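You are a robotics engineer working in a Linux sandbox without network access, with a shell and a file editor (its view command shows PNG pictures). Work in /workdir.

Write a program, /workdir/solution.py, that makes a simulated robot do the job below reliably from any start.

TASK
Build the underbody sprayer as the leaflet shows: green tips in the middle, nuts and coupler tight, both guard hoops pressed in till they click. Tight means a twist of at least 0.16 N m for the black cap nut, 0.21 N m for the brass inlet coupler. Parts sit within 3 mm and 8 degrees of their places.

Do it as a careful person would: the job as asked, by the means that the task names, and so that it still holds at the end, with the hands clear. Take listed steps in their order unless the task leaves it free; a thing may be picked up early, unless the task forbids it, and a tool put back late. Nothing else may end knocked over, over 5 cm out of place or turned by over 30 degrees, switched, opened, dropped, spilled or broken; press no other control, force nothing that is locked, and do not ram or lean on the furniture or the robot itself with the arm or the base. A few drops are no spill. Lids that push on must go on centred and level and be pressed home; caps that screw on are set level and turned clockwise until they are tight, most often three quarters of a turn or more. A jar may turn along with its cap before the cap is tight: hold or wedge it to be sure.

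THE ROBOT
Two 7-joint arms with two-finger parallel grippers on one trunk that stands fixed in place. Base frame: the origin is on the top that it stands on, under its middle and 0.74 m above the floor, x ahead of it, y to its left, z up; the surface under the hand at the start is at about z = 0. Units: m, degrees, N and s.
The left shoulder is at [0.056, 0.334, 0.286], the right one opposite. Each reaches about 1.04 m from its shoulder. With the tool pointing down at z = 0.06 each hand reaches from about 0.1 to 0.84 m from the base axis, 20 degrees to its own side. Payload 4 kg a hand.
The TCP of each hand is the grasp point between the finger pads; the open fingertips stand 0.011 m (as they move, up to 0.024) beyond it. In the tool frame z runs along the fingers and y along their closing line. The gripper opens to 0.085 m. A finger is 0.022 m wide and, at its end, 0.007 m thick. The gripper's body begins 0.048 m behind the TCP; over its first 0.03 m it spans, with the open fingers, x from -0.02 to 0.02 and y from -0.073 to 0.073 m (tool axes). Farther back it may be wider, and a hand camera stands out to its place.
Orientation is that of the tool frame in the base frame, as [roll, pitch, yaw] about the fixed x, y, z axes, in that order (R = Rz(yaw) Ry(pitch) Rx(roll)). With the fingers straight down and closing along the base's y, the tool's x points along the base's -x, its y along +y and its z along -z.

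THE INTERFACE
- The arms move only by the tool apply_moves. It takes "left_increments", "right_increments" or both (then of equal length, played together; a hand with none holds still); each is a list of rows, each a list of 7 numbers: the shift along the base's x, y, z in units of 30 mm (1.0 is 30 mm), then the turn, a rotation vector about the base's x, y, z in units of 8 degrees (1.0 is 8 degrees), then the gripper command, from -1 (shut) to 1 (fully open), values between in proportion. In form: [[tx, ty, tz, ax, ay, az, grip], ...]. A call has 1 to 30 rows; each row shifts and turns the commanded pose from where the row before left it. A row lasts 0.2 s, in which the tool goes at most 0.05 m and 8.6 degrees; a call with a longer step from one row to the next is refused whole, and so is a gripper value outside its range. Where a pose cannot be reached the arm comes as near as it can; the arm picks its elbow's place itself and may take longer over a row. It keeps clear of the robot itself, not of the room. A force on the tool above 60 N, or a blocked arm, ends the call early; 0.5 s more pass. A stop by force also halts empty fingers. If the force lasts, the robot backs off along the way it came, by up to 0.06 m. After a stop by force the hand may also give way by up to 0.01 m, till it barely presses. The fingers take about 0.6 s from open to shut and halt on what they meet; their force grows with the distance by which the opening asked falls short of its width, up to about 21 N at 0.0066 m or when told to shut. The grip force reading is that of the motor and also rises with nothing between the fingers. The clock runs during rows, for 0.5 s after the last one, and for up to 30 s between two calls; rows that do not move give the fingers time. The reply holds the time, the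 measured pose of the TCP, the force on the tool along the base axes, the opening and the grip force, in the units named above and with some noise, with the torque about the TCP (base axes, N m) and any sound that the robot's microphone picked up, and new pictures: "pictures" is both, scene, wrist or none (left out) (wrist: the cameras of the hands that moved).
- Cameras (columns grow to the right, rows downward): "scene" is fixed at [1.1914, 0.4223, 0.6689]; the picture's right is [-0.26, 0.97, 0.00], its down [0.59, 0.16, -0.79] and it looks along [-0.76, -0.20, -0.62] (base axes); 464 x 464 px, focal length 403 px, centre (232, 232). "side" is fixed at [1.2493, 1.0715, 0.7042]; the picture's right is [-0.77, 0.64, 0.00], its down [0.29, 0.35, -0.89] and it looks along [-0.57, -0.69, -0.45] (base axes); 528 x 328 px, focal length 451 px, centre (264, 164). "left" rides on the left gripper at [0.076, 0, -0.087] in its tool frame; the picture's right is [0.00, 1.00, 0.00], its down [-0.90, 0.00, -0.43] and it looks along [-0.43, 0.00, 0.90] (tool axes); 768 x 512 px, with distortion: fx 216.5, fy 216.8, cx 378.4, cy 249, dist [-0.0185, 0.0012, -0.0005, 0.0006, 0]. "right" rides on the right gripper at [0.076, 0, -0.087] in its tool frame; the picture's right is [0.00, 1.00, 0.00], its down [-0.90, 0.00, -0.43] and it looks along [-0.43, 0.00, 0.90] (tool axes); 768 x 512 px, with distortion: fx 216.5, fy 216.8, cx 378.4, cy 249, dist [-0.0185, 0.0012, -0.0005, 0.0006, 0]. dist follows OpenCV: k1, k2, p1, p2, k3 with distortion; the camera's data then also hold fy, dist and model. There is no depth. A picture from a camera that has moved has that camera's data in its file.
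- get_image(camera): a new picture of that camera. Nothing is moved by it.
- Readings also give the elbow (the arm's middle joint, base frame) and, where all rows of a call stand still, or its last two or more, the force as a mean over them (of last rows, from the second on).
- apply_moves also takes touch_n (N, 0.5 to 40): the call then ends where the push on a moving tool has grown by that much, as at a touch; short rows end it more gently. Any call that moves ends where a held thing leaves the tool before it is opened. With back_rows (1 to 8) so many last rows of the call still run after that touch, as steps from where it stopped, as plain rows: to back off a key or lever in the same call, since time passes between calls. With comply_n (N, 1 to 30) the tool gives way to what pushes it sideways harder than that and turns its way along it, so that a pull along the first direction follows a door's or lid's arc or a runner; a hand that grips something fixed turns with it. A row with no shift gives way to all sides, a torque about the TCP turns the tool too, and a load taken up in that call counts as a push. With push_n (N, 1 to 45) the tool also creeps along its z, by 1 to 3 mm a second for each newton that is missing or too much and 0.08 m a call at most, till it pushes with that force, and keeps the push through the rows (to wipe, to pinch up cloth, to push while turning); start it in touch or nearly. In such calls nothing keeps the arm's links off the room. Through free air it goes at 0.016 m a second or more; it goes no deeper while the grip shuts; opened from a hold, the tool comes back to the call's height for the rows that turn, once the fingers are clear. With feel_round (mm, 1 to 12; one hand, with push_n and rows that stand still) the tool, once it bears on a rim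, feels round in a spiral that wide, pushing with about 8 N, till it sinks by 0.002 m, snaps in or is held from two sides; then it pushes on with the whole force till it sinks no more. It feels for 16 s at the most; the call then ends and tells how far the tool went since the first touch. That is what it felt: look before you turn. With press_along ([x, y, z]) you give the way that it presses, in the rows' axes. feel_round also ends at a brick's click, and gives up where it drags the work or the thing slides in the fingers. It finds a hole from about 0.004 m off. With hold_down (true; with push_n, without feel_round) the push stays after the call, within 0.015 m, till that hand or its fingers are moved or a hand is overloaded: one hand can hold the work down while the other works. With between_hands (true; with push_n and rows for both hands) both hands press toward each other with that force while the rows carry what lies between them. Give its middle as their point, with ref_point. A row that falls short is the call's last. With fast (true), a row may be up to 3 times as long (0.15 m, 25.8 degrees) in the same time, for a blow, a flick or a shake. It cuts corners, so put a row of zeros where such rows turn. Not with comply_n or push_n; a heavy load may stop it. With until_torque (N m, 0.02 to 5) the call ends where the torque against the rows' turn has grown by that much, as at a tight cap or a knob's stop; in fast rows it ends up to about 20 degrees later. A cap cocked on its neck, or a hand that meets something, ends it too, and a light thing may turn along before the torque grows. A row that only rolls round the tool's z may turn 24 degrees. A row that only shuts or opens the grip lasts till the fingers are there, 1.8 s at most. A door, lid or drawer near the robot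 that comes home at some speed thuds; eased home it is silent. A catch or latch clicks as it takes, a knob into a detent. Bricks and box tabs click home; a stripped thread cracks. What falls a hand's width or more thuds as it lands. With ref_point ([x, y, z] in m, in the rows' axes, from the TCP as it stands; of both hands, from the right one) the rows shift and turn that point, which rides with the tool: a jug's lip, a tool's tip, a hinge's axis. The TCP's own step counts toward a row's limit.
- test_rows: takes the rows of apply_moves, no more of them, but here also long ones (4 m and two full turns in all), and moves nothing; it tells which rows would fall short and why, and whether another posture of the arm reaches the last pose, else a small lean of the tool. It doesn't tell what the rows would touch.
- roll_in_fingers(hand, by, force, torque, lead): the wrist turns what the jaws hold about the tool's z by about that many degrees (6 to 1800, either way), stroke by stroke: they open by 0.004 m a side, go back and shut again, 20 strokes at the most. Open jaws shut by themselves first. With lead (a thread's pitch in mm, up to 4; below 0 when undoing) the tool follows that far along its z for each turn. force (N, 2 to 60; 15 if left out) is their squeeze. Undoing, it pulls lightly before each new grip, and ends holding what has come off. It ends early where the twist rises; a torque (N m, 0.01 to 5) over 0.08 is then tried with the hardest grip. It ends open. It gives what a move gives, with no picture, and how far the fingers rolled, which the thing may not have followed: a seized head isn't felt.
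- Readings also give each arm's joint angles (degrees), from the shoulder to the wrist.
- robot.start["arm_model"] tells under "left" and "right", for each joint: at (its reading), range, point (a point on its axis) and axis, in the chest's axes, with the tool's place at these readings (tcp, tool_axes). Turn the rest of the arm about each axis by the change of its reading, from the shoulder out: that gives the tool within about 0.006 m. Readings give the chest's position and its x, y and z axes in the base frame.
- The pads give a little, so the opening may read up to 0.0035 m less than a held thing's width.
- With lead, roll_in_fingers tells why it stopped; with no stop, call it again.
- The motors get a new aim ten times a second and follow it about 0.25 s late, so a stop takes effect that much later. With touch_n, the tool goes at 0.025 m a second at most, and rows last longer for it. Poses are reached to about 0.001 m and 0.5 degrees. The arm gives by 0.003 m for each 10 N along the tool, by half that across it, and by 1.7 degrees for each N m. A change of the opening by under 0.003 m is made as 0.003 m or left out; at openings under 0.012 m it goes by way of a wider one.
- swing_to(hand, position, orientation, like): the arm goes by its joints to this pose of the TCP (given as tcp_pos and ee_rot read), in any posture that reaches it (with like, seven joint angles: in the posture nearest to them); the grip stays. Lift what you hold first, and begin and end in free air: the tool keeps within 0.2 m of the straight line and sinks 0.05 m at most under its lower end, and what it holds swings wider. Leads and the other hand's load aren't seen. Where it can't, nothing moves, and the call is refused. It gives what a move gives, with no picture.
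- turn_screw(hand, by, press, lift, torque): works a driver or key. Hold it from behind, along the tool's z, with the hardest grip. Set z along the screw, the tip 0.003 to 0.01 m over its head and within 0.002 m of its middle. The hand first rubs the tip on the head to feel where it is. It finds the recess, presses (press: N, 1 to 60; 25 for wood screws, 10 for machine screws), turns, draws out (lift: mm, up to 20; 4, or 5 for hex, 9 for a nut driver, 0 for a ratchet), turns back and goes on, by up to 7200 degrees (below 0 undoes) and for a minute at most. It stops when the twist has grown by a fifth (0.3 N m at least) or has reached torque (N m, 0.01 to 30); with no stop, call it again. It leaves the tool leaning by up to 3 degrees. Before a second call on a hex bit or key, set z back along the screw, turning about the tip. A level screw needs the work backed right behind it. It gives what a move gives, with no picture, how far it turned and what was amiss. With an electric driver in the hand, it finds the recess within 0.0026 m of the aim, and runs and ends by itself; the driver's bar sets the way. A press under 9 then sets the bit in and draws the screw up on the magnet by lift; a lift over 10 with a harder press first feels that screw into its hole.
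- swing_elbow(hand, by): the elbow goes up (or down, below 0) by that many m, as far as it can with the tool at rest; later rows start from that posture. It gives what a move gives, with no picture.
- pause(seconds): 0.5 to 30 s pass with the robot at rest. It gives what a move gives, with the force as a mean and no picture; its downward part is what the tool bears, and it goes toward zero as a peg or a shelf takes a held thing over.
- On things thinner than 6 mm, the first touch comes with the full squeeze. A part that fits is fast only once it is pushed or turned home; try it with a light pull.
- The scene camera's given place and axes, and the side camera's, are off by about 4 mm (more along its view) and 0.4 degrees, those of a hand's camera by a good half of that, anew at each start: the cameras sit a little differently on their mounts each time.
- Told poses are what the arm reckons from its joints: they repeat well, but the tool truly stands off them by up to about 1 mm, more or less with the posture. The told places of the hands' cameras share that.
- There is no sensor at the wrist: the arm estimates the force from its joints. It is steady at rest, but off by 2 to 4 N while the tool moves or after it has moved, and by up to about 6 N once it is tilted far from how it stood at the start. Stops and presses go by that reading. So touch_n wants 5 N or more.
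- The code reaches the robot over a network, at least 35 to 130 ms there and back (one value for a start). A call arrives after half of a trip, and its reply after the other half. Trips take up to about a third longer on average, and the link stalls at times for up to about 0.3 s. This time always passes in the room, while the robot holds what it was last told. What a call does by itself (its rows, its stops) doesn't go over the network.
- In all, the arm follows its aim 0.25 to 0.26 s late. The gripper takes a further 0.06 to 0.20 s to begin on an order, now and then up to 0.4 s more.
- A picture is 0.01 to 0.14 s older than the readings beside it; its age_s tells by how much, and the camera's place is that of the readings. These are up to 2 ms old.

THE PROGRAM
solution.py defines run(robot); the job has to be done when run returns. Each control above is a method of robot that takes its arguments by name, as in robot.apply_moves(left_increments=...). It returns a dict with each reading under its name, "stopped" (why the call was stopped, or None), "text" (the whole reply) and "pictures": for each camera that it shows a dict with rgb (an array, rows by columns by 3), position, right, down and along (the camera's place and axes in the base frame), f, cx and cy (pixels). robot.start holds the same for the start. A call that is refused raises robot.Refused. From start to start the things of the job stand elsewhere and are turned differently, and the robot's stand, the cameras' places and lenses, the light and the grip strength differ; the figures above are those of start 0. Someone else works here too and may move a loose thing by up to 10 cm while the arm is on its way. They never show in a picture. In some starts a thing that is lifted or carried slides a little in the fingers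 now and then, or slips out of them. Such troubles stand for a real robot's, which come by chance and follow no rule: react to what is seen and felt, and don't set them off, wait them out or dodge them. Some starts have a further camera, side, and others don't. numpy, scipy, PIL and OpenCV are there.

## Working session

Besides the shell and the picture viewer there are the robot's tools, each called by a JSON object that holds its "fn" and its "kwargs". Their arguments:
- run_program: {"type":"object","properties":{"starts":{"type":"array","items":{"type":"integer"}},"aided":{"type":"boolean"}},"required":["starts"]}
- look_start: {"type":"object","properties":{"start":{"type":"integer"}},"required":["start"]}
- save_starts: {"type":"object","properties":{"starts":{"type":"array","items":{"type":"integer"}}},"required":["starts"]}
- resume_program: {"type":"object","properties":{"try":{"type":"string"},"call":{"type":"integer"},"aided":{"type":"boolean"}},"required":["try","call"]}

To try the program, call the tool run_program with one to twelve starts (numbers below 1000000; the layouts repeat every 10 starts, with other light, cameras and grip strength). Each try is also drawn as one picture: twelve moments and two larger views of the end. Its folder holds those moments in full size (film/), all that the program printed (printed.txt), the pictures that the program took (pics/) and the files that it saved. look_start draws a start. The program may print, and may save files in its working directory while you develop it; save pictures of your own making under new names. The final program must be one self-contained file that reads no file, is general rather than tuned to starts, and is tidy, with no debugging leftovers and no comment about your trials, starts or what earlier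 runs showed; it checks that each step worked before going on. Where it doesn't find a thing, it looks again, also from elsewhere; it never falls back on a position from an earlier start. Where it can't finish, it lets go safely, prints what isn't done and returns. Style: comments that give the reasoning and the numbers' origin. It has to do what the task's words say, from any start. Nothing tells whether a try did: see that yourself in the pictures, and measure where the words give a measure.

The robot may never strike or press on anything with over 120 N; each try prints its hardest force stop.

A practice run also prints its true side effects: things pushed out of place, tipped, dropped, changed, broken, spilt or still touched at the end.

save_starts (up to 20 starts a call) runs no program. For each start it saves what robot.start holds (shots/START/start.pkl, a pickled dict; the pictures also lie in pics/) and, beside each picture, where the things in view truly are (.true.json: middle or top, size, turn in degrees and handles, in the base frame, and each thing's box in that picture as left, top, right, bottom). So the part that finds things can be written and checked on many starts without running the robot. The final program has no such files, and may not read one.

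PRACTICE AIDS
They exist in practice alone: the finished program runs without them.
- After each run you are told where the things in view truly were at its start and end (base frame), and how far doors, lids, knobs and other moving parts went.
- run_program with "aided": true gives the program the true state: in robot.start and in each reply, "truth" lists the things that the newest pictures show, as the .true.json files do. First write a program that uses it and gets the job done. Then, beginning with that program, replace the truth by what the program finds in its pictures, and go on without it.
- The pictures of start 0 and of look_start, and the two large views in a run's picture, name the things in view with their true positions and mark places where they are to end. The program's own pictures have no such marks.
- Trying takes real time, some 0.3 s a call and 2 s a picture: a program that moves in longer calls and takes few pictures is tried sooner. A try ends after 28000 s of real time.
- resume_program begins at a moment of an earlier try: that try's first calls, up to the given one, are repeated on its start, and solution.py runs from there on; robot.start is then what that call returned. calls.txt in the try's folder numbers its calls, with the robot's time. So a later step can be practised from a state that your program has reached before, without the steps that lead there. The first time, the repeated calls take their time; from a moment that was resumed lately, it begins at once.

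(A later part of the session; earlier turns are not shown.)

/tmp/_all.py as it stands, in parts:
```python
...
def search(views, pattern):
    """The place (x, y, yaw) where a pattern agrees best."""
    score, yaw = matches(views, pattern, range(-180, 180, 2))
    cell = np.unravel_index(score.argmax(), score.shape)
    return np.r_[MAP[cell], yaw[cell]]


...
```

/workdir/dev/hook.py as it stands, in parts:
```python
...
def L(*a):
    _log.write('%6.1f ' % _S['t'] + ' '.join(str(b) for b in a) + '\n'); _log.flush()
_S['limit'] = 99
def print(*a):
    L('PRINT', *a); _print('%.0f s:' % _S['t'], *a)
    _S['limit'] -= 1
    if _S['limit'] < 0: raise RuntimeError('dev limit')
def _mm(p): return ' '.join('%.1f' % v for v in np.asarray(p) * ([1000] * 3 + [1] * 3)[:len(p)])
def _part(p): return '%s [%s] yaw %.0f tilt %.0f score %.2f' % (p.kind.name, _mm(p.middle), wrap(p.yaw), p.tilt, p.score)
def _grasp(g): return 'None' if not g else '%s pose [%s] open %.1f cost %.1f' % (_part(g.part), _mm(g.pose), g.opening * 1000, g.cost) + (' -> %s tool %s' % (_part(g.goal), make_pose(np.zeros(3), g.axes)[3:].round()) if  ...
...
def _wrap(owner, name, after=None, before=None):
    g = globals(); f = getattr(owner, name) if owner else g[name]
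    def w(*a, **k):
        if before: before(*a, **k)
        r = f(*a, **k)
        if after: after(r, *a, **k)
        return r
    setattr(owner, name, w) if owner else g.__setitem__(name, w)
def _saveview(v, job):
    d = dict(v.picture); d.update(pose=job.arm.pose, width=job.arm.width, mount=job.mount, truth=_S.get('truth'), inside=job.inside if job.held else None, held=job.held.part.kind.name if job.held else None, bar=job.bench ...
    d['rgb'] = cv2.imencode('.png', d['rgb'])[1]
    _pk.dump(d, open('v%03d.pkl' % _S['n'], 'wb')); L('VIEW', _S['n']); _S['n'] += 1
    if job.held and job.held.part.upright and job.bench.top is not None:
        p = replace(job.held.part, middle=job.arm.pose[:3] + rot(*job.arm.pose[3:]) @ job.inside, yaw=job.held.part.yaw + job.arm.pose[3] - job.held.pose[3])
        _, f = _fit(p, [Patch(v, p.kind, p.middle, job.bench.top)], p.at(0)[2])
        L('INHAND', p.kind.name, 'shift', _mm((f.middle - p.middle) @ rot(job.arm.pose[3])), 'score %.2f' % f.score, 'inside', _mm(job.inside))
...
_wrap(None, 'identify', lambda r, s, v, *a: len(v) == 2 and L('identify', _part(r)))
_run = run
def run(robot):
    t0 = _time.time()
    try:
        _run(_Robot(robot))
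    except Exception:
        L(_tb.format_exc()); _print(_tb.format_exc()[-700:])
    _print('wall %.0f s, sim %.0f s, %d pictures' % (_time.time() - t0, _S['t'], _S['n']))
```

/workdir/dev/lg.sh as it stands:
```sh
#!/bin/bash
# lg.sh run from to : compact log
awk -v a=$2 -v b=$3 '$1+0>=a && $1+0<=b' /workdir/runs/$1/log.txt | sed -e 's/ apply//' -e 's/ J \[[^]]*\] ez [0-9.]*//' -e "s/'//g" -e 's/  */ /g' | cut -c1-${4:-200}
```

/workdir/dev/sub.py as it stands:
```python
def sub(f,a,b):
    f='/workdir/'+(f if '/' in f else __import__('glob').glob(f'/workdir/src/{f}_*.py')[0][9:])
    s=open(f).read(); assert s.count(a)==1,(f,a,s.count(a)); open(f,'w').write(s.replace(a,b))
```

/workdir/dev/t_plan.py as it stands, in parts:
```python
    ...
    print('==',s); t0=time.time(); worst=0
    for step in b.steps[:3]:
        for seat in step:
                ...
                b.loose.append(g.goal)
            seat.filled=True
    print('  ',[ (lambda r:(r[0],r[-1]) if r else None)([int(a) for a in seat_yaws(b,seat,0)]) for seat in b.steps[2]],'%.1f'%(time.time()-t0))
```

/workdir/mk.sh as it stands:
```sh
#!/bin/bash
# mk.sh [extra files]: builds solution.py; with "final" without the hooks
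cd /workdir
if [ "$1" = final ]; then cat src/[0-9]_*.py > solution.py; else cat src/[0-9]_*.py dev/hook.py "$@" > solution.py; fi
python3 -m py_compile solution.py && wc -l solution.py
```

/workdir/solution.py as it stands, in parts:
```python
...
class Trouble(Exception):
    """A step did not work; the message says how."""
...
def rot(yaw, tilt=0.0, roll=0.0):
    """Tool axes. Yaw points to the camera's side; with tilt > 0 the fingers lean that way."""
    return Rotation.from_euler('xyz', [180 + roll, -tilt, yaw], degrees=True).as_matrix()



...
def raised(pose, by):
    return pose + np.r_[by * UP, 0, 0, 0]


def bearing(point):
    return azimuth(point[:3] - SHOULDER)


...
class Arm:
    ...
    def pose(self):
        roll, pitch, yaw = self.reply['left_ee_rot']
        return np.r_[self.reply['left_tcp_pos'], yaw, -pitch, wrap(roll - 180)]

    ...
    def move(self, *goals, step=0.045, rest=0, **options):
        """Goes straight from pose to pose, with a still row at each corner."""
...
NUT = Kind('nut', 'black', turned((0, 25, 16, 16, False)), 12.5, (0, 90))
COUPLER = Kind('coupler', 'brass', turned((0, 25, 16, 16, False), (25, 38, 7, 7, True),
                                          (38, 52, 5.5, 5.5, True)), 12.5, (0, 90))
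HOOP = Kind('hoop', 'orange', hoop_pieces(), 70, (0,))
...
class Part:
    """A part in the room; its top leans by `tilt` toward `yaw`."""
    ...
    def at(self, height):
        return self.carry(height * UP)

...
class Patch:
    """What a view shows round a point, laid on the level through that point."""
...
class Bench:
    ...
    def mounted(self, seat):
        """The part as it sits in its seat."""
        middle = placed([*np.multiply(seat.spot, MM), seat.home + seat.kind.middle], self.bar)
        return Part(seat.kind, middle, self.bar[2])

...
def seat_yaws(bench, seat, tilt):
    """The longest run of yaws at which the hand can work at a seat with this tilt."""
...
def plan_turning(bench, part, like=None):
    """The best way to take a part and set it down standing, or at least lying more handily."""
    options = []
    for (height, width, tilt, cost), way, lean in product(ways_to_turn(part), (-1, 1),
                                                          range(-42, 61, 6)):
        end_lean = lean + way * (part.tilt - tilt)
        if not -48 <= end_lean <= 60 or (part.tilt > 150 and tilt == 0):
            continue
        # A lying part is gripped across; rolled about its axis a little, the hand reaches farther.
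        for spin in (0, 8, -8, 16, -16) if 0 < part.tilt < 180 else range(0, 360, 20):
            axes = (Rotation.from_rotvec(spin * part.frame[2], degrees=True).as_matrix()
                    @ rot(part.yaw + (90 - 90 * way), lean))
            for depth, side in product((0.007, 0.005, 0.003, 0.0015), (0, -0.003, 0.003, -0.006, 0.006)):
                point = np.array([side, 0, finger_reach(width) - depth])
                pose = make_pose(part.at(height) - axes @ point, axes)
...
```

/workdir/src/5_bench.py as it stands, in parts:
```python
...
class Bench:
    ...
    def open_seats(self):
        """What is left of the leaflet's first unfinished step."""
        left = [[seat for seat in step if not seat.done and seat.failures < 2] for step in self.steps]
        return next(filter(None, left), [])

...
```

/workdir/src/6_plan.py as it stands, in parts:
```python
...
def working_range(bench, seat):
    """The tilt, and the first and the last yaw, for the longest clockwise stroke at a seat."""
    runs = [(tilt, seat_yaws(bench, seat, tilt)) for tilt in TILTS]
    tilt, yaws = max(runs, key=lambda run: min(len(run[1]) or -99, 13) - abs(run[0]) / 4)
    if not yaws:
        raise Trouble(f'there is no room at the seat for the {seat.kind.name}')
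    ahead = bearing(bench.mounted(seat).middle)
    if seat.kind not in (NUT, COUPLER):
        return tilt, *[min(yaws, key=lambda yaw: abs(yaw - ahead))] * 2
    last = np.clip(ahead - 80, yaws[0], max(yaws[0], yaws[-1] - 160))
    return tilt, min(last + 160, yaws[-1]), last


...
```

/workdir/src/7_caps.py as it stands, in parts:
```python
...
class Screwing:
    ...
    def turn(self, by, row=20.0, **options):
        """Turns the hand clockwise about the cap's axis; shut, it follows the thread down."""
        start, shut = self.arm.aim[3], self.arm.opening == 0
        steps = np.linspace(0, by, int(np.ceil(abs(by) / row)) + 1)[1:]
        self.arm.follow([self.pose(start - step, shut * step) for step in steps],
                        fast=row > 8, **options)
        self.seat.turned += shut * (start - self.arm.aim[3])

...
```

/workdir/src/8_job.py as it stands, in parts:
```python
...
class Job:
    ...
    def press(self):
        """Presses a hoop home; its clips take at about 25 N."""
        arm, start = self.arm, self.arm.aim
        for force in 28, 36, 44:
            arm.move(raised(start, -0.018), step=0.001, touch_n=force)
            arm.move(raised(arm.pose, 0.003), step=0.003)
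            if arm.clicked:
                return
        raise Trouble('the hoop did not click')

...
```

```bash
cd /workdir; cat > /tmp/e.py <<'E'
import sys; sys.path[:0]=['dev']
from sub import sub
sub('5',"seat.failures < 2]","seat.failures < 3]")
sub('6',"""    runs = [(tilt, seat_yaws(bench, seat, tilt)) for tilt in TILTS]
    tilt, yaws = max(runs, key=lambda run: min(len(run[1]) or -99, 13) - abs(run[0]) / 4)
    if not yaws:
        raise Trouble(f'there is no room at the seat for the {seat.kind.name}')
    ahead = bearing(bench.mounted(seat).middle)
    if seat.kind not in (NUT, COUPLER):
""","""    cap, runs = seat.kind in (NUT, COUPLER), []
    for tilt in TILTS:
        yaws = seat_yaws(bench, seat, tilt)
        if len(yaws) >= (8 if cap else 1):
            runs.append((min(len(yaws), 13) - abs(tilt) / 4, tilt, yaws))
    if not runs:
        raise Trouble(f'there is no room at the seat for the {seat.kind.name}')
    _, tilt, yaws = max(runs)
    ahead = bearing(bench.mounted(seat).middle)
    if not cap:
""")
sub('6',"-48 <= end_lean <= 60","-48 <= end_lean <= 63")
sub('7',"int(np.ceil(abs(by) / row)) + 1)[1:]","int(abs(by) / (row + 0.1)) + 2)[1:]")
sub('8','''        """Presses a hoop home; its clips take at about 25 N."""
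        arm, start = self.arm, self.arm.aim
        for force in 28, 36, 44:
            arm.move(raised(start, -0.018), step=0.001, touch_n=force)
            arm.move(raised(arm.pose, 0.003), step=0.003)
''','''        """Presses a hoop home. Its clips take at about 25 N, and the arm gives 0.6 mm for each."""
        arm, start = self.arm, self.arm.aim
        for force in 30, 40:
            arm.move(raised(start, -0.03), step=0.0012, touch_n=force)
            arm.move(np.r_[start[:2], arm.pose[2], start[3:]], step=0.005)   # eases off
''')
h='dev/hook.py'
s=open(h).read()
a=s.index("    if job.held and job.held.part.upright"); b=s.index("_run = run")
s=s[:a]+'''    if job.held and job.bench.top is not None:
        ax = rot(*job.arm.pose[3:]); mid = job.arm.pose[:3] + ax @ job.inside; tr = ''
        c = [t for t in _S.get('truth') or [] if job.held.part.kind.family in t['name']]
        if c:
            t = min(c, key=lambda t: np.linalg.norm(t['centre'] - mid))
            p0 = job.held.part; half = {'strainer': .0155, 'tip': .011, 'nut': .0125, 'coupler': .026, 'hoop': .049}[p0.kind.family]
            ctr = job.arm.pose[:3] + ax @ (job.inside + (p0.at(half) - p0.middle) @ rot(*job.held.pose[3:]))
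            tr = 'TRUE off %s tilt %s' % (_mm((t['centre'] - ctr) @ rot(job.arm.pose[3])), t['tilt'])
        if job.held.part.upright:
            p = replace(job.held.part, middle=mid, yaw=job.held.part.yaw + job.arm.pose[3] - job.held.pose[3])
            _, f = _fit(p, [Patch(v, p.kind, p.middle, job.bench.top)], p.at(0)[2])
            L('INHAND', p.kind.name, 'shift', _mm((f.middle - p.middle) @ rot(job.arm.pose[3])), 'score %.2f' % f.score, tr)
_fit = fit_part
_wrap(Job, 'view', _saveview)
_wrap(Job, 'survey', lambda r, j, *a: [L('SURVEY bar', j.bench.bar, 'tray', j.bench.tray, 'leaflet', j.bench.leaflet, 'mount', j.mount)] + [L('   ', _part(p)) for p in j.bench.loose])
_wrap(Job, 'take', before=lambda j, g: L('TAKE', _grasp(g), 'for', g.seat.spot))
_wrap(Job, 'replan', lambda r, *a: L('REPLAN', _grasp(r)))
_wrap(Job, 'put', before=lambda j: L('PUT', j.held.seat.kind.name, j.held.seat.spot))
_wrap(Job, 'finish', lambda r, j, s: L('DONE', s.kind.name, s.spot, 'turned %.0f' % s.turned))
_wrap(Job, 'insert', lambda r, j, s, p: L('INSERTED', r, 'above rest %.1f' % ((j.arm.pose[2] - p[2]) * 1000), 'nudge', _mm(j.arm.pose[:2] - p[:2])))
_wrap(Screwing, 'feel', lambda r, s: L('FEEL mean %.2f peak %.2f zero %.2f sd %.2f turned %.0f' % (*r, np.mean(s.idle), np.std(s.idle), s.seat.turned)))
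_wrap(Screwing, 'run', before=lambda s, a, b: L('SCREW', s.tilt, a, b))
_wrap(Job, 'set_down', before=lambda j: L('SETDOWN', _part(j.held.goal)))
_wrap(Bench, 'locate', lambda r, b, s, v: L('LOCATE', _part(r), 'off bar model', _mm(r.middle - b.mounted(s).middle)))
_wrap(Bench, 'see_mounted', lambda r, b, s, v: L('SEEN', r and _part(r)))
_wrap(None, 'fit_edges', lambda r, v, e, *a, **k: L('edges', len(e), r[0], 'share %.2f' % r[2]))
_wrap(None, 'identify', lambda r, s, v, *a: len(v) == 2 and L('identify', _part(r)))
'''+s[b:]
s=s.replace("_S['limit'] = 99","_S['limit'] = 8")
open(h,'w').write(s)
sub('dev/t_plan.py',"for step in b.steps[:3]:","for step in b.steps:\n        if step is b.steps[3]: b.loose=[Part(HOOP,np.array([x,.177,.074]),5.) for x in ((.137,.086) if s!=27 else (.043,-.008))]")
sub('dev/t_plan.py',"seat.filled=True","seat.filled=True; w=working_range(b,seat); seat.done=True\n            if seat.rest>seat.home: print('     work',seat.kind.name,seat.spot,np.round(w))")
E
python3 /tmp/e.py; ./mk.sh; python3 -m pyflakes solution.py 2>&1 | head; ls /tmp/bench.pk; time python3 dev/t_plan.py 20 27 23 2>&1 | cut -c1-220
```

```text
1598 solution.py
python3.13: No module named pyflakes
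/tmp/bench.pk
== 20
     work black nut (-132, -12) [  0.  66. -94.]
     work black nut (-46, -12) [  0.  63. -97.]
     work black nut (46, -12) [   0.   58. -102.]
     work black nut (132, -12) [   0.   50. -110.]
   brass coupler [0.559 0.049 0.016] -64 90 cost 2.7 pose [563.  42.  30. -64. -30.   0.] open 0.042 -> [0.448 0.056 0.013] yaw -6 tilt 0 tool [-6. 60.  0.] 0.3s
     work brass coupler (0, 46) [   0.   52. -108.]
     work orange hoop (-178, 0) [  0. -91. -91.]
     work orange hoop (178, 0) [ -7. -91. -91.]
   [(-40, 30), (-130, 100), (-140, 100), None, (-140, 90)] 3.7
== 27
     work black nut (-132, -12) [  0.  62. -98.]
     work black nut (-46, -12) [   0.   55. -105.]
     work black nut (46, -12) [   0.   43. -117.]
     work black nut (132, -12) [ -14.    0. -110.]
   brass coupler [0.467 0.066 0.016] 341 86 cost 2.3 pose [476.  63.  28. -19. -36.   0.] open 0.042 -> [0.4   0.032 0.013] yaw -12 tilt 0 tool [-12.  50.   0.] 0.3s
     work brass coupler (0, 46) [   0.   41. -119.]
     work orange hoop (-178, 0) [  0. -84. -84.]
     work orange hoop (178, 0) [-14. -84. -84.]
   [(-30, 40), (-140, 90), (-150, 80), None, (-160, 80)] 3.3
== 23
   yellow tip [0.714 0.277 0.015] 268 67 cost 4.5 pose [714. 266.  33.  88.  36.   0.] open 0.022 -> [0.52  0.272 0.011] yaw 172 tilt 0 tool [ -8. -31.   0.] 0.7s
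     work black nut (-132, -12) [   0.   57. -103.]
     work black nut (-46, -12) [   0.   52. -108.]
     work black nut (46, -12) [   0.   45. -115.]
     work black nut (132, -12) [   0.   35. -125.]
   brass coupler [ 0.681 -0.011  0.017] 72 89 cost 2.5 pose [ 685.    2.   27. -108.   54.   -0.] open 0.042 -> [0.52  0.272 0.013] yaw 172 tilt 0 tool [ -8. -35.   0.] 0.3s
     work brass coupler (0, 46) [   0.   43. -117.]
     work orange hoop (-178, 0) [  0. -87. -87.]
     work orange hoop (178, 0) [  0. -87. -87.]
   [(-30, 40), (-140, 90), (-150, 80), (-30, 40), (-150, 80)] 4.7
real	0m12.059s
user	0m12.100s
sys	0m0.074s
```

{"fn": "run_program", "kwargs": {"starts": [31,33,37,39], "aided": true}}

```text
start 31: the program ran to its end; ended at 415 s after 239 calls; force stops 0; side effects: bar nut0 is still touched; picture: runs/013_start31/film.png
truly, at the start (base frame, m): spray bar middle [0.405, 0.18, 0.039], turned -179.0 degrees; blue strainer middle [0.778, 0.274, 0.02], turned -90.0 degrees; yellow spray tip middle [0.743, 0.341, 0.011], turned 161.0 degrees; blue strainer middle [0.64, 0.23, 0.02], turned 53.0 degrees; green spray tip middle [0.734, 0.243, 0.012], turned -154.0 degrees; blue strainer middle [0.781, 0.328, 0.016], turned -93.0 degrees; green spray tip middle [0.743, 0.102, 0.015], turned 158.0 degrees; blue strainer middle [0.756, 0.181, 0.02], turned 62.0 degrees; yellow spray tip middle [0.722, 0.17, 0.016], turned -90.0 degrees; red strainer middle [0.769, -0.003, 0.016], turned -65.0 degrees; black cap nut middle [0.635, 0.343, 0.013], turned 124.0 degrees; black cap nut middle [0.652, 0.285, 0.017], turned 163.0 degrees; black cap nut middle [0.666, 0.17, 0.017], turned -90.0 degrees; black cap nut middle [0.666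, 0.118, 0.017], turned -90.0 degrees; brass inlet coupler middle [0.571, 0.063, 0.016], turned 113.0 degrees; orange guard hoop middle [0.138, 0.147, 0.053], turned 171.0 degrees
truly, at the end (base frame, m): spray bar middle [0.405, 0.18, 0.039], turned -179.0 degrees; blue strainer middle [0.273, 0.189, 0.071], turned -170.0 degrees; yellow spray tip middle [0.537, 0.194, 0.091], turned 140.0 degrees; blue strainer middle [0.536, 0.194, 0.071], turned 43.0 degrees; green spray tip middle [0.359, 0.191, 0.091], turned 31.0 degrees; blue strainer middle [0.359, 0.191, 0.071], turned -144.0 degrees; green spray tip middle [0.451, 0.191, 0.091], turned 158.0 degrees; blue strainer middle [0.451, 0.192, 0.071], turned 52.0 degrees; yellow spray tip middle [0.273, 0.189, 0.091], turned -110.0 degrees; red strainer middle [0.406, 0.133, 0.071], turned -65.0 degrees; black cap nut middle [0.431, 0.185, 0.183], turned 171.0 degrees; black cap nut middle [0.652, 0.285, 0.017], turned 163.0 degrees; black cap nut middle [0.666, 0.17, 0.017], turned -90.0 degrees; black cap nut middle [0.666, 0.118, 0.017], turned -90.0 degrees; brass inlet coupler middle [0.571, 0.063, 0.016], turned 113.0 degrees; orange guard hoop middle [0.138, 0.147, 0.053], turned 171.0 degrees
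364 s: Trying again: the arm did not arrive (out of reach).
369 s: Trying again: the arm did not arrive (out of reach).
376 s: Trying again: the arm did not arrive (out of reach).
382 s: Trying again: the arm did not arrive (out of reach).
389 s: Trying again: the arm did not arrive (out of reach).
395 s: Trying again: the arm did not arrive (out of reach).
402 s: Trying again: the arm did not arrive (out of reach).
408 s: Trying again: the arm did not arrive (out of reach).
415 s: Trying again: the arm did not arrive (out of reach).
 go
    raise Trouble(f'the arm did not arrive ({stopped or "out of reach"})')
<run_path>.Trouble: the arm did not arrive (out of reach)

During handling of the above exception, another exception occurred:

Traceback (most recent call last):
  File "solution.py", line 1595, in run
    _run(_Robot(robot))
    ~~~~^^^^^^^^^^^^^^^
  File "solution.py", line 1512, in run
    job.build()
    ~~~~~~~~~^^
  File "solution.py", line 1494, in build
    print(f'Trying again: {trouble}.')
    ~~~~~^^^^^^^^^^^^^^^^^^^^^^^^^^^^^
  File "solution.py", line 1533, in print
    if _S['limit'] < 0: raise RuntimeError('dev limit')
                        ^^^^^^^^^^^^^^^^^^^^^^^^^^^^^^^
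RuntimeError: dev limit

wall 790 s, sim 415 s, 58 pictures

start 33: the program ran to its end; ended at 1298 s after 872 calls; force stops 0; side effects: none; picture: runs/013_start33/film.png
truly, at the start (base frame, m): spray bar middle [0.41, 0.117, 0.039], turned -177.0 degrees; blue strainer middle [0.752, 0.263, 0.02], turned 4.0 degrees; yellow spray tip middle [0.714, 0.279, 0.015], turned -168.0 degrees; blue strainer middle [0.778, 0.216, 0.02], turned -88.0 degrees; green spray tip middle [0.722, 0.214, 0.016], turned -88.0 degrees; blue strainer middle [0.78, 0.164, 0.02], turned -88.0 degrees; green spray tip middle [0.756, 0.053, 0.015], turned 22.0 degrees; blue strainer middle [0.781, 0.112, 0.02], turned -88.0 degrees; yellow spray tip middle [0.724, 0.162, 0.016], turned -88.0 degrees; red strainer middle [0.778, 0.326, 0.016], turned 24.0 degrees; black cap nut middle [0.664, 0.265, 0.017], turned -88.0 degrees; black cap nut middle [0.666, 0.213, 0.017], turned -88.0 degrees; black cap nut middle [0.668, 0.161, 0.017], turned -88.0 degrees; black cap nut middle [0.669, 0.109, 0.017], turned -88.0 degrees; brass inlet coupler middle [0.684, 0.005, 0.017], turned -97.0 degrees; orange guard hoop middle [0.143, 0.173, 0.053], turned -167.0 degrees
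truly, at the end (base frame, m): spray bar middle [0.409, 0.119, 0.039], turned 176.0 degrees; blue strainer middle [0.542, 0.122, 0.07], turned -14.0 degrees; yellow spray tip middle [0.279, 0.141, 0.091], turned -66.0 degrees; blue strainer middle [0.456, 0.127, 0.07], turned -114.0 degrees; green spray tip middle [0.456, 0.128, 0.091], turned -116.0 degrees; blue strainer middle [0.279, 0.141, 0.07], turned -125.0 degrees; green spray tip middle [0.365, 0.135, 0.091], turned -9.0 degrees; blue strainer middle [0.364, 0.134, 0.07], turned -108.0 degrees; yellow spray tip middle [0.542, 0.122, 0.091], turned -107.0 degrees; red strainer middle [0.406, 0.073, 0.07], turned -25.0 degrees; black cap nut middle [0.278, 0.141, 0.08], turned -93.0 degrees; black cap nut middle [0.542, 0.121, 0.08], turned -115.0 degrees; black cap nut middle [0.456, 0.127, 0.08], turned -128.0 degrees; black cap nut middle [0.364, 0.134, 0.08], turned -119.0 degrees; brass inlet coupler middle [0.406, 0.073, 0.091], turned 83.0 degrees; orange guard hoop middle [0.143, 0.173, 0.053], turned -167.0 degrees
305 s: Trying again: the yellow tip is not where it was.
785 s: Trying again: the yellow tip is not where it was.
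970 s: Trying again: the arm did not arrive (stopped in row 3 (left hand): the held thing left the tool; the commanded pose is now the measured one).
1006 s: Trying again: the arm did not arrive (stopped in row 15 (left hand): the held thing left the tool; the commanded pose is now the measured one).
1031 s: Trying again: no brass coupler is found within reach.
1044 s: Trying again: the bar is not clearly seen.
1067 s: Trying again: no brass coupler is found within reach.
1092 s: Trying again: no brass coupler is found within reach.
1298 s: Trying again: the arm did not arrive (out of reach).
 go
    raise Trouble(f'the arm did not arrive ({stopped or "out of reach"})')
<run_path>.Trouble: the arm did not arrive (out of reach)

During handling of the above exception, another exception occurred:

Traceback (most recent call last):
  File "solution.py", line 1595, in run
    _run(_Robot(robot))
    ~~~~^^^^^^^^^^^^^^^
  File "solution.py", line 1512, in run
    job.build()
    ~~~~~~~~~^^
  File "solution.py", line 1494, in build
    print(f'Trying again: {trouble}.')
    ~~~~~^^^^^^^^^^^^^^^^^^^^^^^^^^^^^
  File "solution.py", line 1533, in print
    if _S['limit'] < 0: raise RuntimeError('dev limit')
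                        ^^^^^^^^^^^^^^^^^^^^^^^^^^^^^^^
RuntimeError: dev limit

wall 3127 s, sim 1298 s, 150 pictures

start 37: the program ran to its end; ended at 135 s after 75 calls; force stops 0; side effects: none; picture: runs/013_start37/film.png
truly, at the start (base frame, m): spray bar middle [0.295, 0.188, 0.039], turned -174.0 degrees; blue strainer middle [0.678, 0.274, 0.02], turned -90.0 degrees; yellow spray tip middle [0.622, 0.274, 0.016], turned -90.0 degrees; blue strainer middle [0.662, 0.332, 0.016], turned 1.0 degrees; green spray tip middle [0.641, 0.225, 0.015], turned 109.0 degrees; blue strainer middle [0.553, 0.336, 0.016], turned 114.0 degrees; green spray tip middle [0.628, 0.098, 0.015], turned 108.0 degrees; blue strainer middle [0.613, 0.333, 0.016], turned 76.0 degrees; yellow spray tip middle [0.622, 0.17, 0.016], turned -90.0 degrees; red strainer middle [0.678, 0.066, 0.02], turned -90.0 degrees; black cap nut middle [0.576, 0.282, 0.017], turned -57.0 degrees; black cap nut middle [0.566, 0.222, 0.017], turned -90.0 degrees; black cap nut middle [0.566, 0.17, 0.017], turned -90.0 degrees; black cap nut middle [0.566, 0.118, 0.017], turned -90.0 degrees; brass inlet coupler middle [0.48, 0.062, 0.016], turned -20.0 degrees; orange guard hoop middle [0.043, 0.191, 0.053], turned -172.0 degrees
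truly, at the end (base frame, m): spray bar middle [0.295, 0.188, 0.039], turned -174.0 degrees; blue strainer middle [0.678, 0.274, 0.02], turned -90.0 degrees; yellow spray tip middle [0.622, 0.274, 0.016], turned -90.0 degrees; blue strainer middle [0.662, 0.332, 0.016], turned 1.0 degrees; green spray tip middle [0.641, 0.225, 0.015], turned 109.0 degrees; blue strainer middle [0.553, 0.336, 0.016], turned 114.0 degrees; green spray tip middle [0.628, 0.098, 0.015], turned 108.0 degrees; blue strainer middle [0.613, 0.333, 0.016], turned 76.0 degrees; yellow spray tip middle [0.622, 0.17, 0.016], turned -90.0 degrees; red strainer middle [0.678, 0.066, 0.02], turned -90.0 degrees; black cap nut middle [0.576, 0.282, 0.017], turned -57.0 degrees; black cap nut middle [0.566, 0.222, 0.017], turned -90.0 degrees; black cap nut middle [0.566, 0.17, 0.017], turned -90.0 degrees; black cap nut middle [0.566, 0.118, 0.017], turned -90.0 degrees; brass inlet coupler middle [0.48, 0.062, 0.016], turned -20.0 degrees; orange guard hoop middle [0.043, 0.191, 0.053], turned -172.0 degrees
32 s: Trying again: the tray is not clearly seen.
45 s: Trying again: the bar is not clearly seen.
58 s: Trying again: the bar is not clearly seen.
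71 s: Trying again: the bar is not clearly seen.
83 s: Trying again: the bar is not clearly seen.
96 s: Trying again: the bar is not clearly seen.
109 s: Trying again: the bar is not clearly seen.
122 s: Trying again: the bar is not clearly seen.
135 s: Trying again: the bar is not clearly seen.
ile "solution.py", line 1250, in survey
    raise Trouble('the bar is not clearly seen')
<run_path>.Trouble: the bar is not clearly seen

During handling of the above exception, another exception occurred:

Traceback (most recent call last):
  File "solution.py", line 1595, in run
    _run(_Robot(robot))
    ~~~~^^^^^^^^^^^^^^^
  File "solution.py", line 1512, in run
    job.build()
    ~~~~~~~~~^^
  File "solution.py", line 1494, in build
    print(f'Trying again: {trouble}.')
    ~~~~~^^^^^^^^^^^^^^^^^^^^^^^^^^^^^
  File "solution.py", line 1533, in print
    if _S['limit'] < 0: raise RuntimeError('dev limit')
                        ^^^^^^^^^^^^^^^^^^^^^^^^^^^^^^^
RuntimeError: dev limit

wall 228 s, sim 135 s, 32 pictures

start 39: the program ran to its end; ended at 1147 s after 716 calls; force stops 0; side effects: none; picture: runs/013_start39/film.png
truly, at the start (base frame, m): spray bar middle [0.404, 0.198, 0.039], turned 172.0 degrees; blue strainer middle [0.75, 0.328, 0.016], turned 102.0 degrees; yellow spray tip middle [0.722, 0.274, 0.016], turned -90.0 degrees; blue strainer middle [0.756, 0.24, 0.02], turned 12.0 degrees; green spray tip middle [0.722, 0.222, 0.016], turned -90.0 degrees; blue strainer middle [0.77, 0.005, 0.009], turned 166.0 degrees; green spray tip middle [0.742, 0.089, 0.015], turned 19.0 degrees; blue strainer middle [0.778, 0.118, 0.02], turned -90.0 degrees; yellow spray tip middle [0.722, 0.17, 0.016], turned -90.0 degrees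; red strainer middle [0.655, 0.342, 0.016], turned 137.0 degrees; black cap nut middle [0.705, 0.328, 0.013], turned -89.0 degrees; black cap nut middle [0.666, 0.222, 0.017], turned -90.0 degrees; black cap nut middle [0.666, 0.17, 0.017], turned -90.0 degrees; black cap nut middle [0.666, 0.118, 0.017], turned -90.0 degrees; brass inlet coupler middle [0.541, 0.059, 0.016], turned 167.0 degrees; orange guard hoop middle [0.152, 0.185, 0.053], turned 174.0 degrees
truly, at the end (base frame, m): spray bar middle [0.418, 0.203, 0.039], turned 170.0 degrees; blue strainer middle [0.55, 0.192, 0.071], turned 80.0 degrees; yellow spray tip middle [0.29, 0.238, 0.091], turned -110.0 degrees; blue strainer middle [0.465, 0.207, 0.07], turned 0.0 degrees; green spray tip middle [0.465, 0.207, 0.091], turned -98.0 degrees; blue strainer middle [0.29, 0.238, 0.07], turned 79.0 degrees; green spray tip middle [0.375, 0.223, 0.091], turned 38.0 degrees; blue strainer middle [0.375, 0.223, 0.07], turned -95.0 degrees; yellow spray tip middle [0.549, 0.192, 0.091], turned -103.0 degrees; red strainer middle [0.41, 0.159, 0.07], turned 105.0 degrees; black cap nut middle [0.29, 0.238, 0.08], turned -44.0 degrees; black cap nut middle [0.55, 0.192, 0.081], turned -21.0 degrees; black cap nut middle [0.465, 0.207, 0.08], turned -110.0 degrees; black cap nut middle [0.374, 0.223, 0.08], turned -126.0 degrees; brass inlet coupler middle [0.41, 0.158, 0.091], turned 42.0 degrees; orange guard hoop middle [0.593, 0.173, 0.079], turned 170.0 degrees
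586 s: Trying again: the green tip is not where it was.
600 s: Trying again: the bar is not clearly seen.
1147 s: The sprayer is built.
wall 2979 s, sim 1147 s, 98 pictures
```

```bash
cd /workdir; awk '$1+0>=335 && $1+0<=377' runs/013_start31/log.txt | sed -e 's/ apply//' -e "s/'//g" -e 's/  */ /g' | cut -c1-420
```

```text
 337.1 #197 8 p [520.7 320.5 80.0 0.2 -0.1 -0.2] F [0.0, -3.2, -0.5] Mz -0.01 w 12.8 J [42, 57, 72, 103, 121, -68, -130] ez 0.51 
 337.1 PUT green tip (46, -12)
 339.2 #198 7 p [291.7 228.6 158.6 -30.1 -0.4 0.1] F [-1.0, 0.4, -0.2] Mz -0.01 w 12.8 J [92, 34, 100, 134, 141, -60, -118] ez 0.63 
 339.2 VIEW 50
 339.2 INHAND green tip shift -0.7 0.5 0.0 score 0.86 TRUE off 0.3 -0.5 0.5 tilt 0
 339.2 SEEN blue strainer [358.4 190.8 83.0] yaw -179 tilt 0 score 0.80
 339.2 LOCATE green tip [358.4 190.8 91.5] yaw -179 tilt 0 score 0.00 off bar model 0.2 0.2 0.0
 340.3 #200 2 p [358.9 191.0 139.8 -30.0 -0.0 -0.2] F [-1.4, 0.9, 2.4] Mz -0.07 w 12.8 J [80, 41, 85, 124, 133, -62, -120] ez 0.60 
 341.7 #201 4 {touch_n: 8} p [358.3 191.1 125.0 -30.0 0.1 -0.3] F [-1.0, -1.3, 1.9] Mz 0.03 w 12.8 J [78, 42, 83, 125, 130, -60, -118] ez 0.59 
 344.3 #202 10 {touch_n: 6} p [358.6 190.9 114.2 -30.0 0.1 -0.3] F [-0.4, -0.5, 5.0] Mz 0.01 w 12.8 J [77, 43, 81, 126, 128, -59, -117] ez 0.59 
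 344.3 INSERTED True above rest -0.4 nudge 0.1 0.1
 345.2 #203 1 p [358.6 191.2 113.2 -30.0 0.1 -0.3] F [0.1, -0.4, 2.1] Mz 0.03 w 21.8 J [77, 43, 81, 126, 128, -59, -116] ez 0.59 
 346.8 #204 5 p [358.3 191.2 158.3 -30.0 0.2 -0.3] F [-1.6, -1.6, -1.0] Mz 0.03 w 21.8 J [82, 39, 88, 122, 136, -64, -122] ez 0.61 
 348.1 #205 3 p [292.5 228.5 159.0 -30.0 -0.0 -0.1] F [0.2, -1.2, 0.5] Mz 0.04 w 21.8 J [93, 33, 99, 134, 141, -59, -119] ez 0.63 
 348.1 VIEW 51
 348.1 SEEN green tip [358.3 190.7 91.5] yaw -179 tilt 0 score 0.91
 348.1 DONE green tip (46, -12) turned 0
 348.1 TAKE black nut [634.1 342.6 12.5] yaw 0 tilt 0 score 0.82 pose [634.1 342.6 31.9 0.0 0.0 0.0] open 42.0 cost 0.0 for (-132, -12)
 351.8 #207 8 p [558.3 342.9 85.7 -0.1 -0.2 0.1] F [-1.1, -2.0, 0.7] Mz 0.09 w 42.2 J [36, 58, 70, 95, 123, -71, -132] ez 0.50 
 351.8 VIEW 52
 351.8 edges 270 [0.7196 0.1705 0.1386] share 1.00
 351.8 edges 40 [ 0.6344 0.3434 -0.0447] share 1.00
 351.8 REPLAN black nut [634.4 343.4 12.5] yaw 0 tilt 0 score 0.82 pose [634.4 343.4 31.9 0.0 0.0 0.0] open 42.0 cost 0.0
 353.3 #209 3 p [634.4 343.7 77.1 -0.2 -0.2 0.2] F [-1.6, -0.9, -0.3] Mz -0.08 w 42.2 J [29, 64, 68, 77, 121, -77, -141] ez 0.46 
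 353.3 VIEW 53
 353.3 identify black nut [634.5 343.0 12.5] yaw 0 tilt 0 score 0.86
 354.4 #211 1 p [634.2 343.8 77.2 0.2 -0.0 -0.3] F [-2.0, -2.0, 0.8] Mz -0.06 w 42.2 J [29, 64, 68, 77, 121, -77, -141] ez 0.47 
 357.2 #212 11 {touch_n: 8} p [634.8 343.7 31.8 0.1 -0.0 -0.2] F [0.5, -1.0, -0.1] Mz -0.09 w 42.2 J [29, 68, 66, 79, 118, -73, -139] ez 0.44 
 358.3 #213 1 p [634.8 343.9 31.6 0.1 -0.0 -0.2] F [0.4, -1.1, 0.0] Mz -0.07 w 32.0 J [28, 68, 66, 79, 118, -73, -139] ez 0.44 
 360.4 #214 8 p [634.6 343.3 77.5 0.1 -0.0 -0.2] F [-0.6, -1.4, -1.1] Mz -0.07 w 32.0 J [29, 64, 68, 77, 121, -77, -141] ez 0.47 
 360.4 PUT black nut (-132, -12)
 363.6 #215 12 p [548.6 207.7 158.4 37.8 -0.1 -0.1] F [0.0, -1.3, 1.0] Mz -0.13 w 32.0 J [50, 83, 118, 89, 97, -118, -175] ez 0.33 
 363.6 PRINT Trying again: the arm did not arrive (out of reach).
 365.1 #216 7 p [547.2 208.9 190.9 37.2 0.1 0.0] F [-0.6, -1.2, 1.9] Mz -0.04 w 32.0 J [50, 79, 118, 87, 101, -117, -175] ez 0.36 
 369.1 #217 17 p [378.6 208.0 164.7 -75.2 0.2 0.0] F [-0.3, -1.2, 1.0] Mz 0.13 w 32.0 J [77, 53, 101, 120, 127, -80, -62] ez 0.53 
 369.1 PRINT Trying again: the arm did not arrive (out of reach).
 371.1 #218 7 p [378.7 208.2 235.5 -75.2 0.2 0.0] F [-1.3, -0.5, -0.3] Mz -0.02 w 32.0 J [80, 48, 108, 112, 134, -88, -67] ez 0.56 
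 372.3 #219 3 p [405.3 154.9 203.3 -75.2 0.2 0.0] F [-1.8, -0.7, 0.7] Mz 0.02 w 32.0 J [80, 54, 101, 108, 127, -88, -73] ez 0.53 
 372.3 VIEW 54
 372.3 INHAND black nut shift 0.4 1.0 0.0 score 0.94 TRUE off 0.2 0.3 0.2 tilt 0
 376.4 #221 20 p [403.3 147.3 202.3 41.6 -0.1 0.0] F [1.3, -1.2, 2.1] Mz 0.09 w 32.0 J [71, 78, 124, 108, 115, -118, -175] ez 0.37 
 376.4 PRINT Trying again: the arm did not arrive (out of reach).
```

```bash
cd /workdir; dev/lg.sh 013_start37 0 60 230 | grep -v " #"; echo; dev/lg.sh 013_start39 575 640 200 | grep -v " #"
```

```text
 12.4 VIEW 0
 15.3 VIEW 1
 18.2 VIEW 2
 22.9 VIEW 3
 25.6 VIEW 4
 25.6 edges 260 [ 0.294 0.1864 -175.3739] share 0.30
 28.6 VIEW 5
 30.3 VIEW 6
 32.0 VIEW 7
 32.0 edges 270 [0.6283 0.1679 0.3468] share 0.07
 32.0 edges 270 [ 0.6284 0.1704 179.62 ] share 0.09
 32.0 PRINT Trying again: the tray is not clearly seen.
 37.5 VIEW 8
 42.2 VIEW 9
 44.9 VIEW 10
 44.9 edges 260 [ 0.2939 0.1856 -175.5182] share 0.17
 44.9 PRINT Trying again: the bar is not clearly seen.
 50.2 VIEW 11
 55.0 VIEW 12
 57.7 VIEW 13
 57.7 edges 260 [ 0.2946 0.1885 -174.9518] share 0.21
 57.7 PRINT Trying again: the bar is not clearly seen.
 File "solution.py", line 1489, in build
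 self.recover(seats)
 ~~~~~~~~~~~~^^^^^^^
 File "solution.py", line 1479, in recover
 self.survey(() if self.held else (HOOP,) if seats[0].kind is HOOP else SMALL)
 ~~~~~~~~~~~^^^^^^^^^^^^^^^^^^^^^^^^^^^^^^^^^^^^^^^^^^^^^^^^^^^^^^^^^^^^^^^^^^
 File "solution.py", line 1556, in w
 r = f(*a, **k)
 File "solution.py", line 1250, in survey
 raise Trouble(the bar is not clearly seen)
<run_path>.Trouble: the bar is not clearly seen

During handling of the above exception, another exception occurred:

Traceback (most recent call last):
 File "solution.py", line 1595, in run
 _run(_Robot(robot))
 ~~~~^^^^^^^^^^^^^^^
 File "solution.py", line 1512, in run
 job.build()
 ~~~~~~~~~^^
 File "solution.py", line 1494, in build
 print(fTrying again: {trouble}.)
 ~~~~~^^^^^^^^^^^^^^^^^^^^^^^^^^^^^
 File "solution.py", line 1533, in print
 if _S[limit] < 0: raise RuntimeError(dev limit)
 ^^^^^^^^^^^^^^^^^^^^^^^^^^^^^^^
RuntimeError: dev limit


 582.5 PUT black nut (46, -12)
 585.6 VIEW 58
 585.6 INHAND black nut shift 1.0 0.2 0.0 score 0.91 TRUE off -1.6 1.0 1.3 tilt 0
 585.6 SEEN None
 585.6 PRINT Trying again: the green tip is not where it was.
 592.3 VIEW 59
 592.3 INHAND black nut shift -2.6 -0.9 -0.0 score 0.90 TRUE off 1.0 0.1 0.5 tilt 0
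 597.1 VIEW 60
 597.1 INHAND black nut shift 1.1 0.3 0.0 score 0.92 TRUE off -1.9 1.3 0.7 tilt 0
 599.8 VIEW 61
 599.8 INHAND black nut shift -1.1 0.2 0.0 score 0.85 TRUE off 0.7 1.6 0.5 tilt 5
 599.8 edges 260 [ 0.4082 0.2029 172.1469] share 0.22
 599.8 PRINT Trying again: the bar is not clearly seen.
 605.3 VIEW 62
 605.3 INHAND black nut shift -0.1 -0.3 -0.0 score 0.92 TRUE off 1.7 0.2 0.8 tilt 0
 610.2 VIEW 63
 610.2 INHAND black nut shift 1.1 0.4 0.0 score 0.92 TRUE off -2.2 0.8 0.5 tilt 1
 613.0 VIEW 64
 613.0 INHAND black nut shift 0.6 -0.3 -0.0 score 0.92 TRUE off 0.1 2.3 0.9 tilt 5
 613.0 edges 260 [ 0.4098 0.202 171.9195] share 0.37
 613.0 SURVEY bar [ 0.4098 0.202 171.9195] tray [0.7202 0.1727 0.0525] leaflet [ 0.421 -0.076 166. ] mount [-2.5092 1.1036 -3.3473 -4.7671 0.8614 -2.8067]
 613.0 black nut [705.0 328.5 12.5] yaw 0 tilt 0 score 0.87
 613.0 brass coupler [555.1 56.5 16.4] yaw 167 tilt 96 score 0.87
 615.3 VIEW 65
 615.3 INHAND black nut shift 0.9 -0.7 -0.0 score 0.91 TRUE off 0.9 1.3 1.0 tilt 0
 615.3 SEEN green tip [366.4 220.8 91.5] yaw 172 tilt 0 score 0.89
 615.3 DONE green tip (46, -12) turned 0
 615.3 PUT black nut (46, -12)
 618.6 VIEW 66
 618.6 INHAND black nut shift 0.7 0.1 0.0 score 0.92 TRUE off -2.0 0.9 0.3 tilt 0
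 618.6 SEEN green tip [366.7 221.6 91.5] yaw 172 tilt 0 score 0.88
 618.6 LOCATE black nut [366.7 221.6 86.5] yaw 172 tilt 0 score 0.00 off bar model 0.8 1.2 0.0
```

```bash
cd /workdir; for s in 31 33 39; do echo == $s; python3 - <<E
import re
prev=None;n=0
for l in open('runs/013_start$s/log.txt'):
    m=re.search(r'^ *([\d.]+) +#(\d+) \w+ (\d+).* p \[([^]]*)\].* J \[([^]]*)\] ez ([\d.]+)',l)
    if not m: continue
    J=[int(x) for x in m[5].split(',')]
    if prev is None or abs(J[2]-prev[2])>(18 if $s==31 else 30):
        print(m[1],'#'+m[2],m[3],[round(float(x)) for x in m[4].split()],J,m[6]); prev=J; n+=1
        if n>34: break
E
done
```

```text
== 31
1.8 #1 6 [376, 264, 400, -180, 0, 0] [123, -32, 69, 90, 31, 101, 128] 0.64
11.9 #3 0 [350, 220, 330, 0, 0, 0] [36, 0, 15, 102, 0, 78, -20] 0.71
23.1 #10 20 [404, 176, 202, 65, 0, 0] [52, 18, 36, 109, -12, 57, -75] 0.69
28.7 #14 8 [643, 26, 143, -13, 8, 0] [35, 50, 16, 61, -12, 63, -8] 0.55
136.4 #79 13 [261, 253, 147, -80, 7, 0] [0, 2, -11, 141, -11, 35, 78] 0.71
279.6 #164 28 [494, 304, 70, 88, 33, 0] [45, 48, 33, 102, 11, 46, -116] 0.57
318.1 #185 13 [520, 319, 80, -2, -1, 0] [42, 58, 73, 102, 121, -70, -129] 0.51
339.2 #198 7 [292, 229, 159, -30, 0, 0] [92, 34, 100, 134, 141, -60, -118] 0.63
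344.3 #202 10 [359, 191, 114, -30, 0, 0] [77, 43, 81, 126, 128, -59, -117] 0.59
363.6 #215 12 [549, 208, 158, 38, 0, 0] [50, 83, 118, 89, 97, -118, -175] 0.33
381.8 #223 17 [420, 211, 153, -75, 0, 0] [70, 51, 90, 114, 127, -76, -66] 0.55
389.2 #227 20 [372, 172, 203, 50, 0, 0] [71, 77, 128, 114, 120, -117, -175] 0.37
394.8 #229 18 [426, 169, 153, -75, 0, 0] [74, 56, 93, 110, 123, -82, -70] 0.51
402.3 #233 20 [396, 205, 203, 55, 0, 0] [65, 77, 127, 112, 119, -118, -175] 0.37
408.0 #235 19 [386, 162, 152, -75, 0, 0] [80, 55, 96, 116, 124, -81, -70] 0.52
415.4 #239 20 [431, 185, 203, 46, 0, 0] [64, 77, 124, 106, 114, -117, -175] 0.37
== 33
1.8 #1 6 [452, 435, 400, -180, 0, 0] [34, 22, 76, 77, -22, 97, -142] 0.67
10.5 #3 0 [350, 220, 330, 0, 0, 0] [31, 0, 10, 102, 0, 77, -20] 0.71
283.8 #175 4 [495, 281, 72, -21, 36, 0] [-27, 39, -31, 139, -5, -26, 34] 0.62
295.1 #181 12 [532, 277, 70, 22, -37, 0] [6, 63, 17, 59, -24, 96, -9] 0.48
401.1 #247 10 [218, 173, 159, -40, 0, 0] [15, 4, -31, 136, 3, 41, -8] 0.71
426.8 #264 14 [502, 72, 176, 60, 0, 0] [32, 34, 4, 85, -2, 61, -88] 0.64
448.1 #276 16 [541, 137, 105, -63, 0, 0] [5, 44, -28, 87, 23, 55, 22] 0.59
451.1 #278 6 [540, 138, 104, 58, 0, 0] [53, 51, 58, 90, -46, 66, -43] 0.55
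454.5 #280 8 [540, 138, 103, -102, 0, 0] [-8, 53, -55, 88, 47, 64, 44] 0.54
457.8 #282 8 [540, 138, 103, 58, 0, 0] [53, 51, 58, 90, -46, 66, -44] 0.55
461.3 #284 8 [541, 138, 102, -102, 0, 0] [-8, 53, -55, 88, 47, 64, 44] 0.54
464.6 #286 8 [540, 137, 102, 58, 0, 0] [53, 51, 57, 90, -46, 66, -44] 0.55
468.2 #288 8 [540, 139, 101, -102, 0, 0] [-8, 53, -55, 88, 47, 64, 44] 0.54
472.2 #290 8 [541, 139, 100, 58, 0, 0] [53, 51, 58, 90, -46, 65, -43] 0.55
475.8 #292 8 [540, 139, 100, -102, 0, 0] [-8, 53, -55, 88, 47, 64, 44] 0.54
480.2 #294 8 [540, 138, 100, 58, 0, 0] [53, 51, 57, 90, -46, 65, -43] 0.55
487.8 #300 8 [541, 138, 100, -102, 0, 0] [-8, 53, -55, 88, 47, 64, 44] 0.54
491.2 #302 8 [540, 138, 99, 58, 0, 0] [53, 51, 58, 90, -46, 65, -43] 0.55
497.6 #308 8 [540, 138, 99, -102, 0, 0] [-7, 53, -54, 88, 46, 64, 45] 0.54
501.1 #310 8 [541, 138, 99, 58, 0, 0] [53, 52, 58, 90, -47, 66, -43] 0.54
506.9 #316 8 [540, 138, 99, -27, 0, 0] [22, 40, 1, 89, 0, 51, 5] 0.61
509.6 #318 5 [541, 139, 101, 58, 0, 0] [45, 45, 40, 89, -32, 58, -54] 0.58
559.5 #355 16 [454, 135, 106, -67, 0, 0] [27, 32, 1, 104, -1, 44, 42] 0.64
562.9 #357 6 [454, 135, 104, 53, 0, 0] [71, 59, 83, 106, -62, 76, -23] 0.50
566.2 #359 8 [454, 134, 103, -107, 0, 0] [8, 36, -27, 104, 22, 46, 61] 0.63
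569.7 #361 8 [454, 135, 102, 53, 0, 0] [71, 59, 83, 106, -62, 76, -23] 0.50
573.3 #363 8 [453, 135, 102, -107, 0, 0] [8, 36, -27, 104, 22, 46, 61] 0.63
577.0 #365 8 [453, 135, 102, 53, 0, 0] [71, 59, 82, 106, -62, 76, -23] 0.50
580.5 #367 8 [454, 135, 102, -108, 0, 0] [8, 36, -27, 104, 22, 45, 61] 0.63
583.8 #369 8 [454, 134, 102, 53, 0, 0] [71, 59, 83, 106, -62, 75, -23] 0.50
587.3 #371 8 [454, 135, 101, -108, 0, 0] [8, 36, -28, 104, 23, 45, 60] 0.63
591.4 #373 8 [454, 136, 100, 53, 0, 0] [71, 59, 82, 106, -61, 75, -23] 0.50
598.3 #379 8 [453, 135, 100, -108, 0, 0] [8, 36, -27, 104, 22, 45, 61] 0.63
602.5 #381 8 [454, 135, 100, 53, 0, 0] [71, 59, 82, 106, -62, 75, -23] 0.49
609.0 #387 8 [454, 136, 99, -107, 0, 0] [8, 36, -26, 104, 22, 45, 62] 0.63
== 39
1.8 #1 6 [424, 340, 401, 180, 0, 0] [117, -30, 80, 84, 31, 100, 148] 0.65
13.2 #3 0 [350, 220, 330, 0, 0, 0] [32, 0, 11, 102, 0, 78, -21] 0.71
386.0 #221 6 [539, 193, 104, 63, 0, 0] [54, 56, 71, 94, -56, 72, -34] 0.52
389.4 #223 8 [538, 194, 103, -97, 0, 0] [-9, 45, -42, 92, 35, 56, 53] 0.58
393.3 #225 8 [538, 194, 103, 63, 0, 0] [54, 56, 71, 94, -55, 72, -34] 0.52
396.9 #227 8 [539, 194, 102, -97, 0, 0] [-9, 45, -41, 92, 35, 56, 53] 0.58
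400.4 #229 8 [539, 194, 103, 63, 0, 0] [54, 56, 71, 94, -55, 71, -34] 0.52
403.8 #231 8 [539, 194, 102, -97, 0, 0] [-9, 45, -41, 92, 35, 56, 53] 0.58
408.0 #233 8 [537, 195, 102, 63, 0, 0] [53, 56, 70, 94, -55, 71, -34] 0.52
411.5 #235 8 [539, 195, 101, -97, 0, 0] [-9, 45, -41, 92, 35, 56, 53] 0.58
415.8 #237 8 [539, 194, 101, 63, 0, 0] [53, 56, 71, 94, -56, 72, -34] 0.51
422.5 #243 8 [539, 194, 100, -97, 0, 0] [-8, 46, -41, 92, 34, 55, 53] 0.58
426.2 #245 8 [539, 194, 101, 63, 0, 0] [53, 56, 70, 94, -56, 72, -34] 0.52
433.2 #251 8 [539, 194, 100, -97, 0, 0] [-9, 45, -41, 92, 34, 55, 53] 0.58
436.7 #253 8 [538, 194, 100, 63, 0, 0] [54, 57, 71, 94, -56, 72, -34] 0.51
491.5 #290 16 [454, 205, 104, -59, 0, 0] [45, 34, 39, 110, -29, 46, 69] 0.63
495.3 #292 6 [455, 206, 105, 62, 0, 0] [64, 57, 83, 111, -60, 73, -21] 0.51
498.9 #294 8 [455, 204, 104, -99, 0, 0] [-2, 33, -28, 109, 21, 43, 62] 0.64
503.3 #296 8 [456, 205, 104, 62, 0, 0] [64, 57, 83, 111, -60, 72, -21] 0.51
506.6 #298 8 [455, 207, 103, -98, 0, 0] [-2, 33, -27, 109, 21, 43, 61] 0.64
511.0 #300 8 [455, 208, 103, 62, 0, 0] [64, 57, 83, 111, -60, 72, -21] 0.51
515.1 #302 8 [455, 206, 102, -99, 0, 0] [-2, 33, -28, 109, 22, 43, 61] 0.64
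518.5 #304 8 [456, 205, 103, 62, 0, 0] [64, 57, 83, 111, -60, 72, -21] 0.51
521.8 #306 8 [456, 207, 101, -99, 0, 0] [-2, 33, -28, 109, 22, 43, 61] 0.64
525.6 #308 8 [456, 206, 102, 62, 0, 0] [64, 57, 82, 111, -60, 72, -21] 0.51
532.4 #314 8 [456, 207, 100, -99, 0, 0] [-2, 34, -28, 109, 22, 43, 61] 0.64
536.0 #316 8 [456, 207, 101, 61, 0, 0] [64, 57, 83, 111, -61, 72, -21] 0.51
542.9 #322 8 [456, 207, 99, -99, 0, 0] [-2, 33, -27, 109, 22, 42, 61] 0.64
546.3 #324 8 [456, 205, 100, 62, 0, 0] [64, 57, 83, 111, -61, 73, -21] 0.51
552.4 #330 8 [456, 207, 99, -29, 0, 0] [35, 32, 26, 111, -20, 42, 31] 0.64
555.4 #332 5 [454, 206, 101, 62, 0, 0] [60, 46, 67, 111, -50, 59, -31] 0.57
587.7 #359 7 [322, 152, 245, 60, 0, 0] [104, 27, 98, 115, -28, 71, -56] 0.66
592.3 #360 20 [382, 224, 204, -75, 0, 0] [59, 15, 51, 116, -14, 56, 74] 0.69
597.1 #362 20 [380, 213, 204, 65, 0, 0] [80, 35, 90, 116, -37, 69, -39] 0.63
605.3 #367 12 [405, 175, 202, -75, 0, 0] [64, 21, 52, 109, -19, 59, 72] 0.68
```

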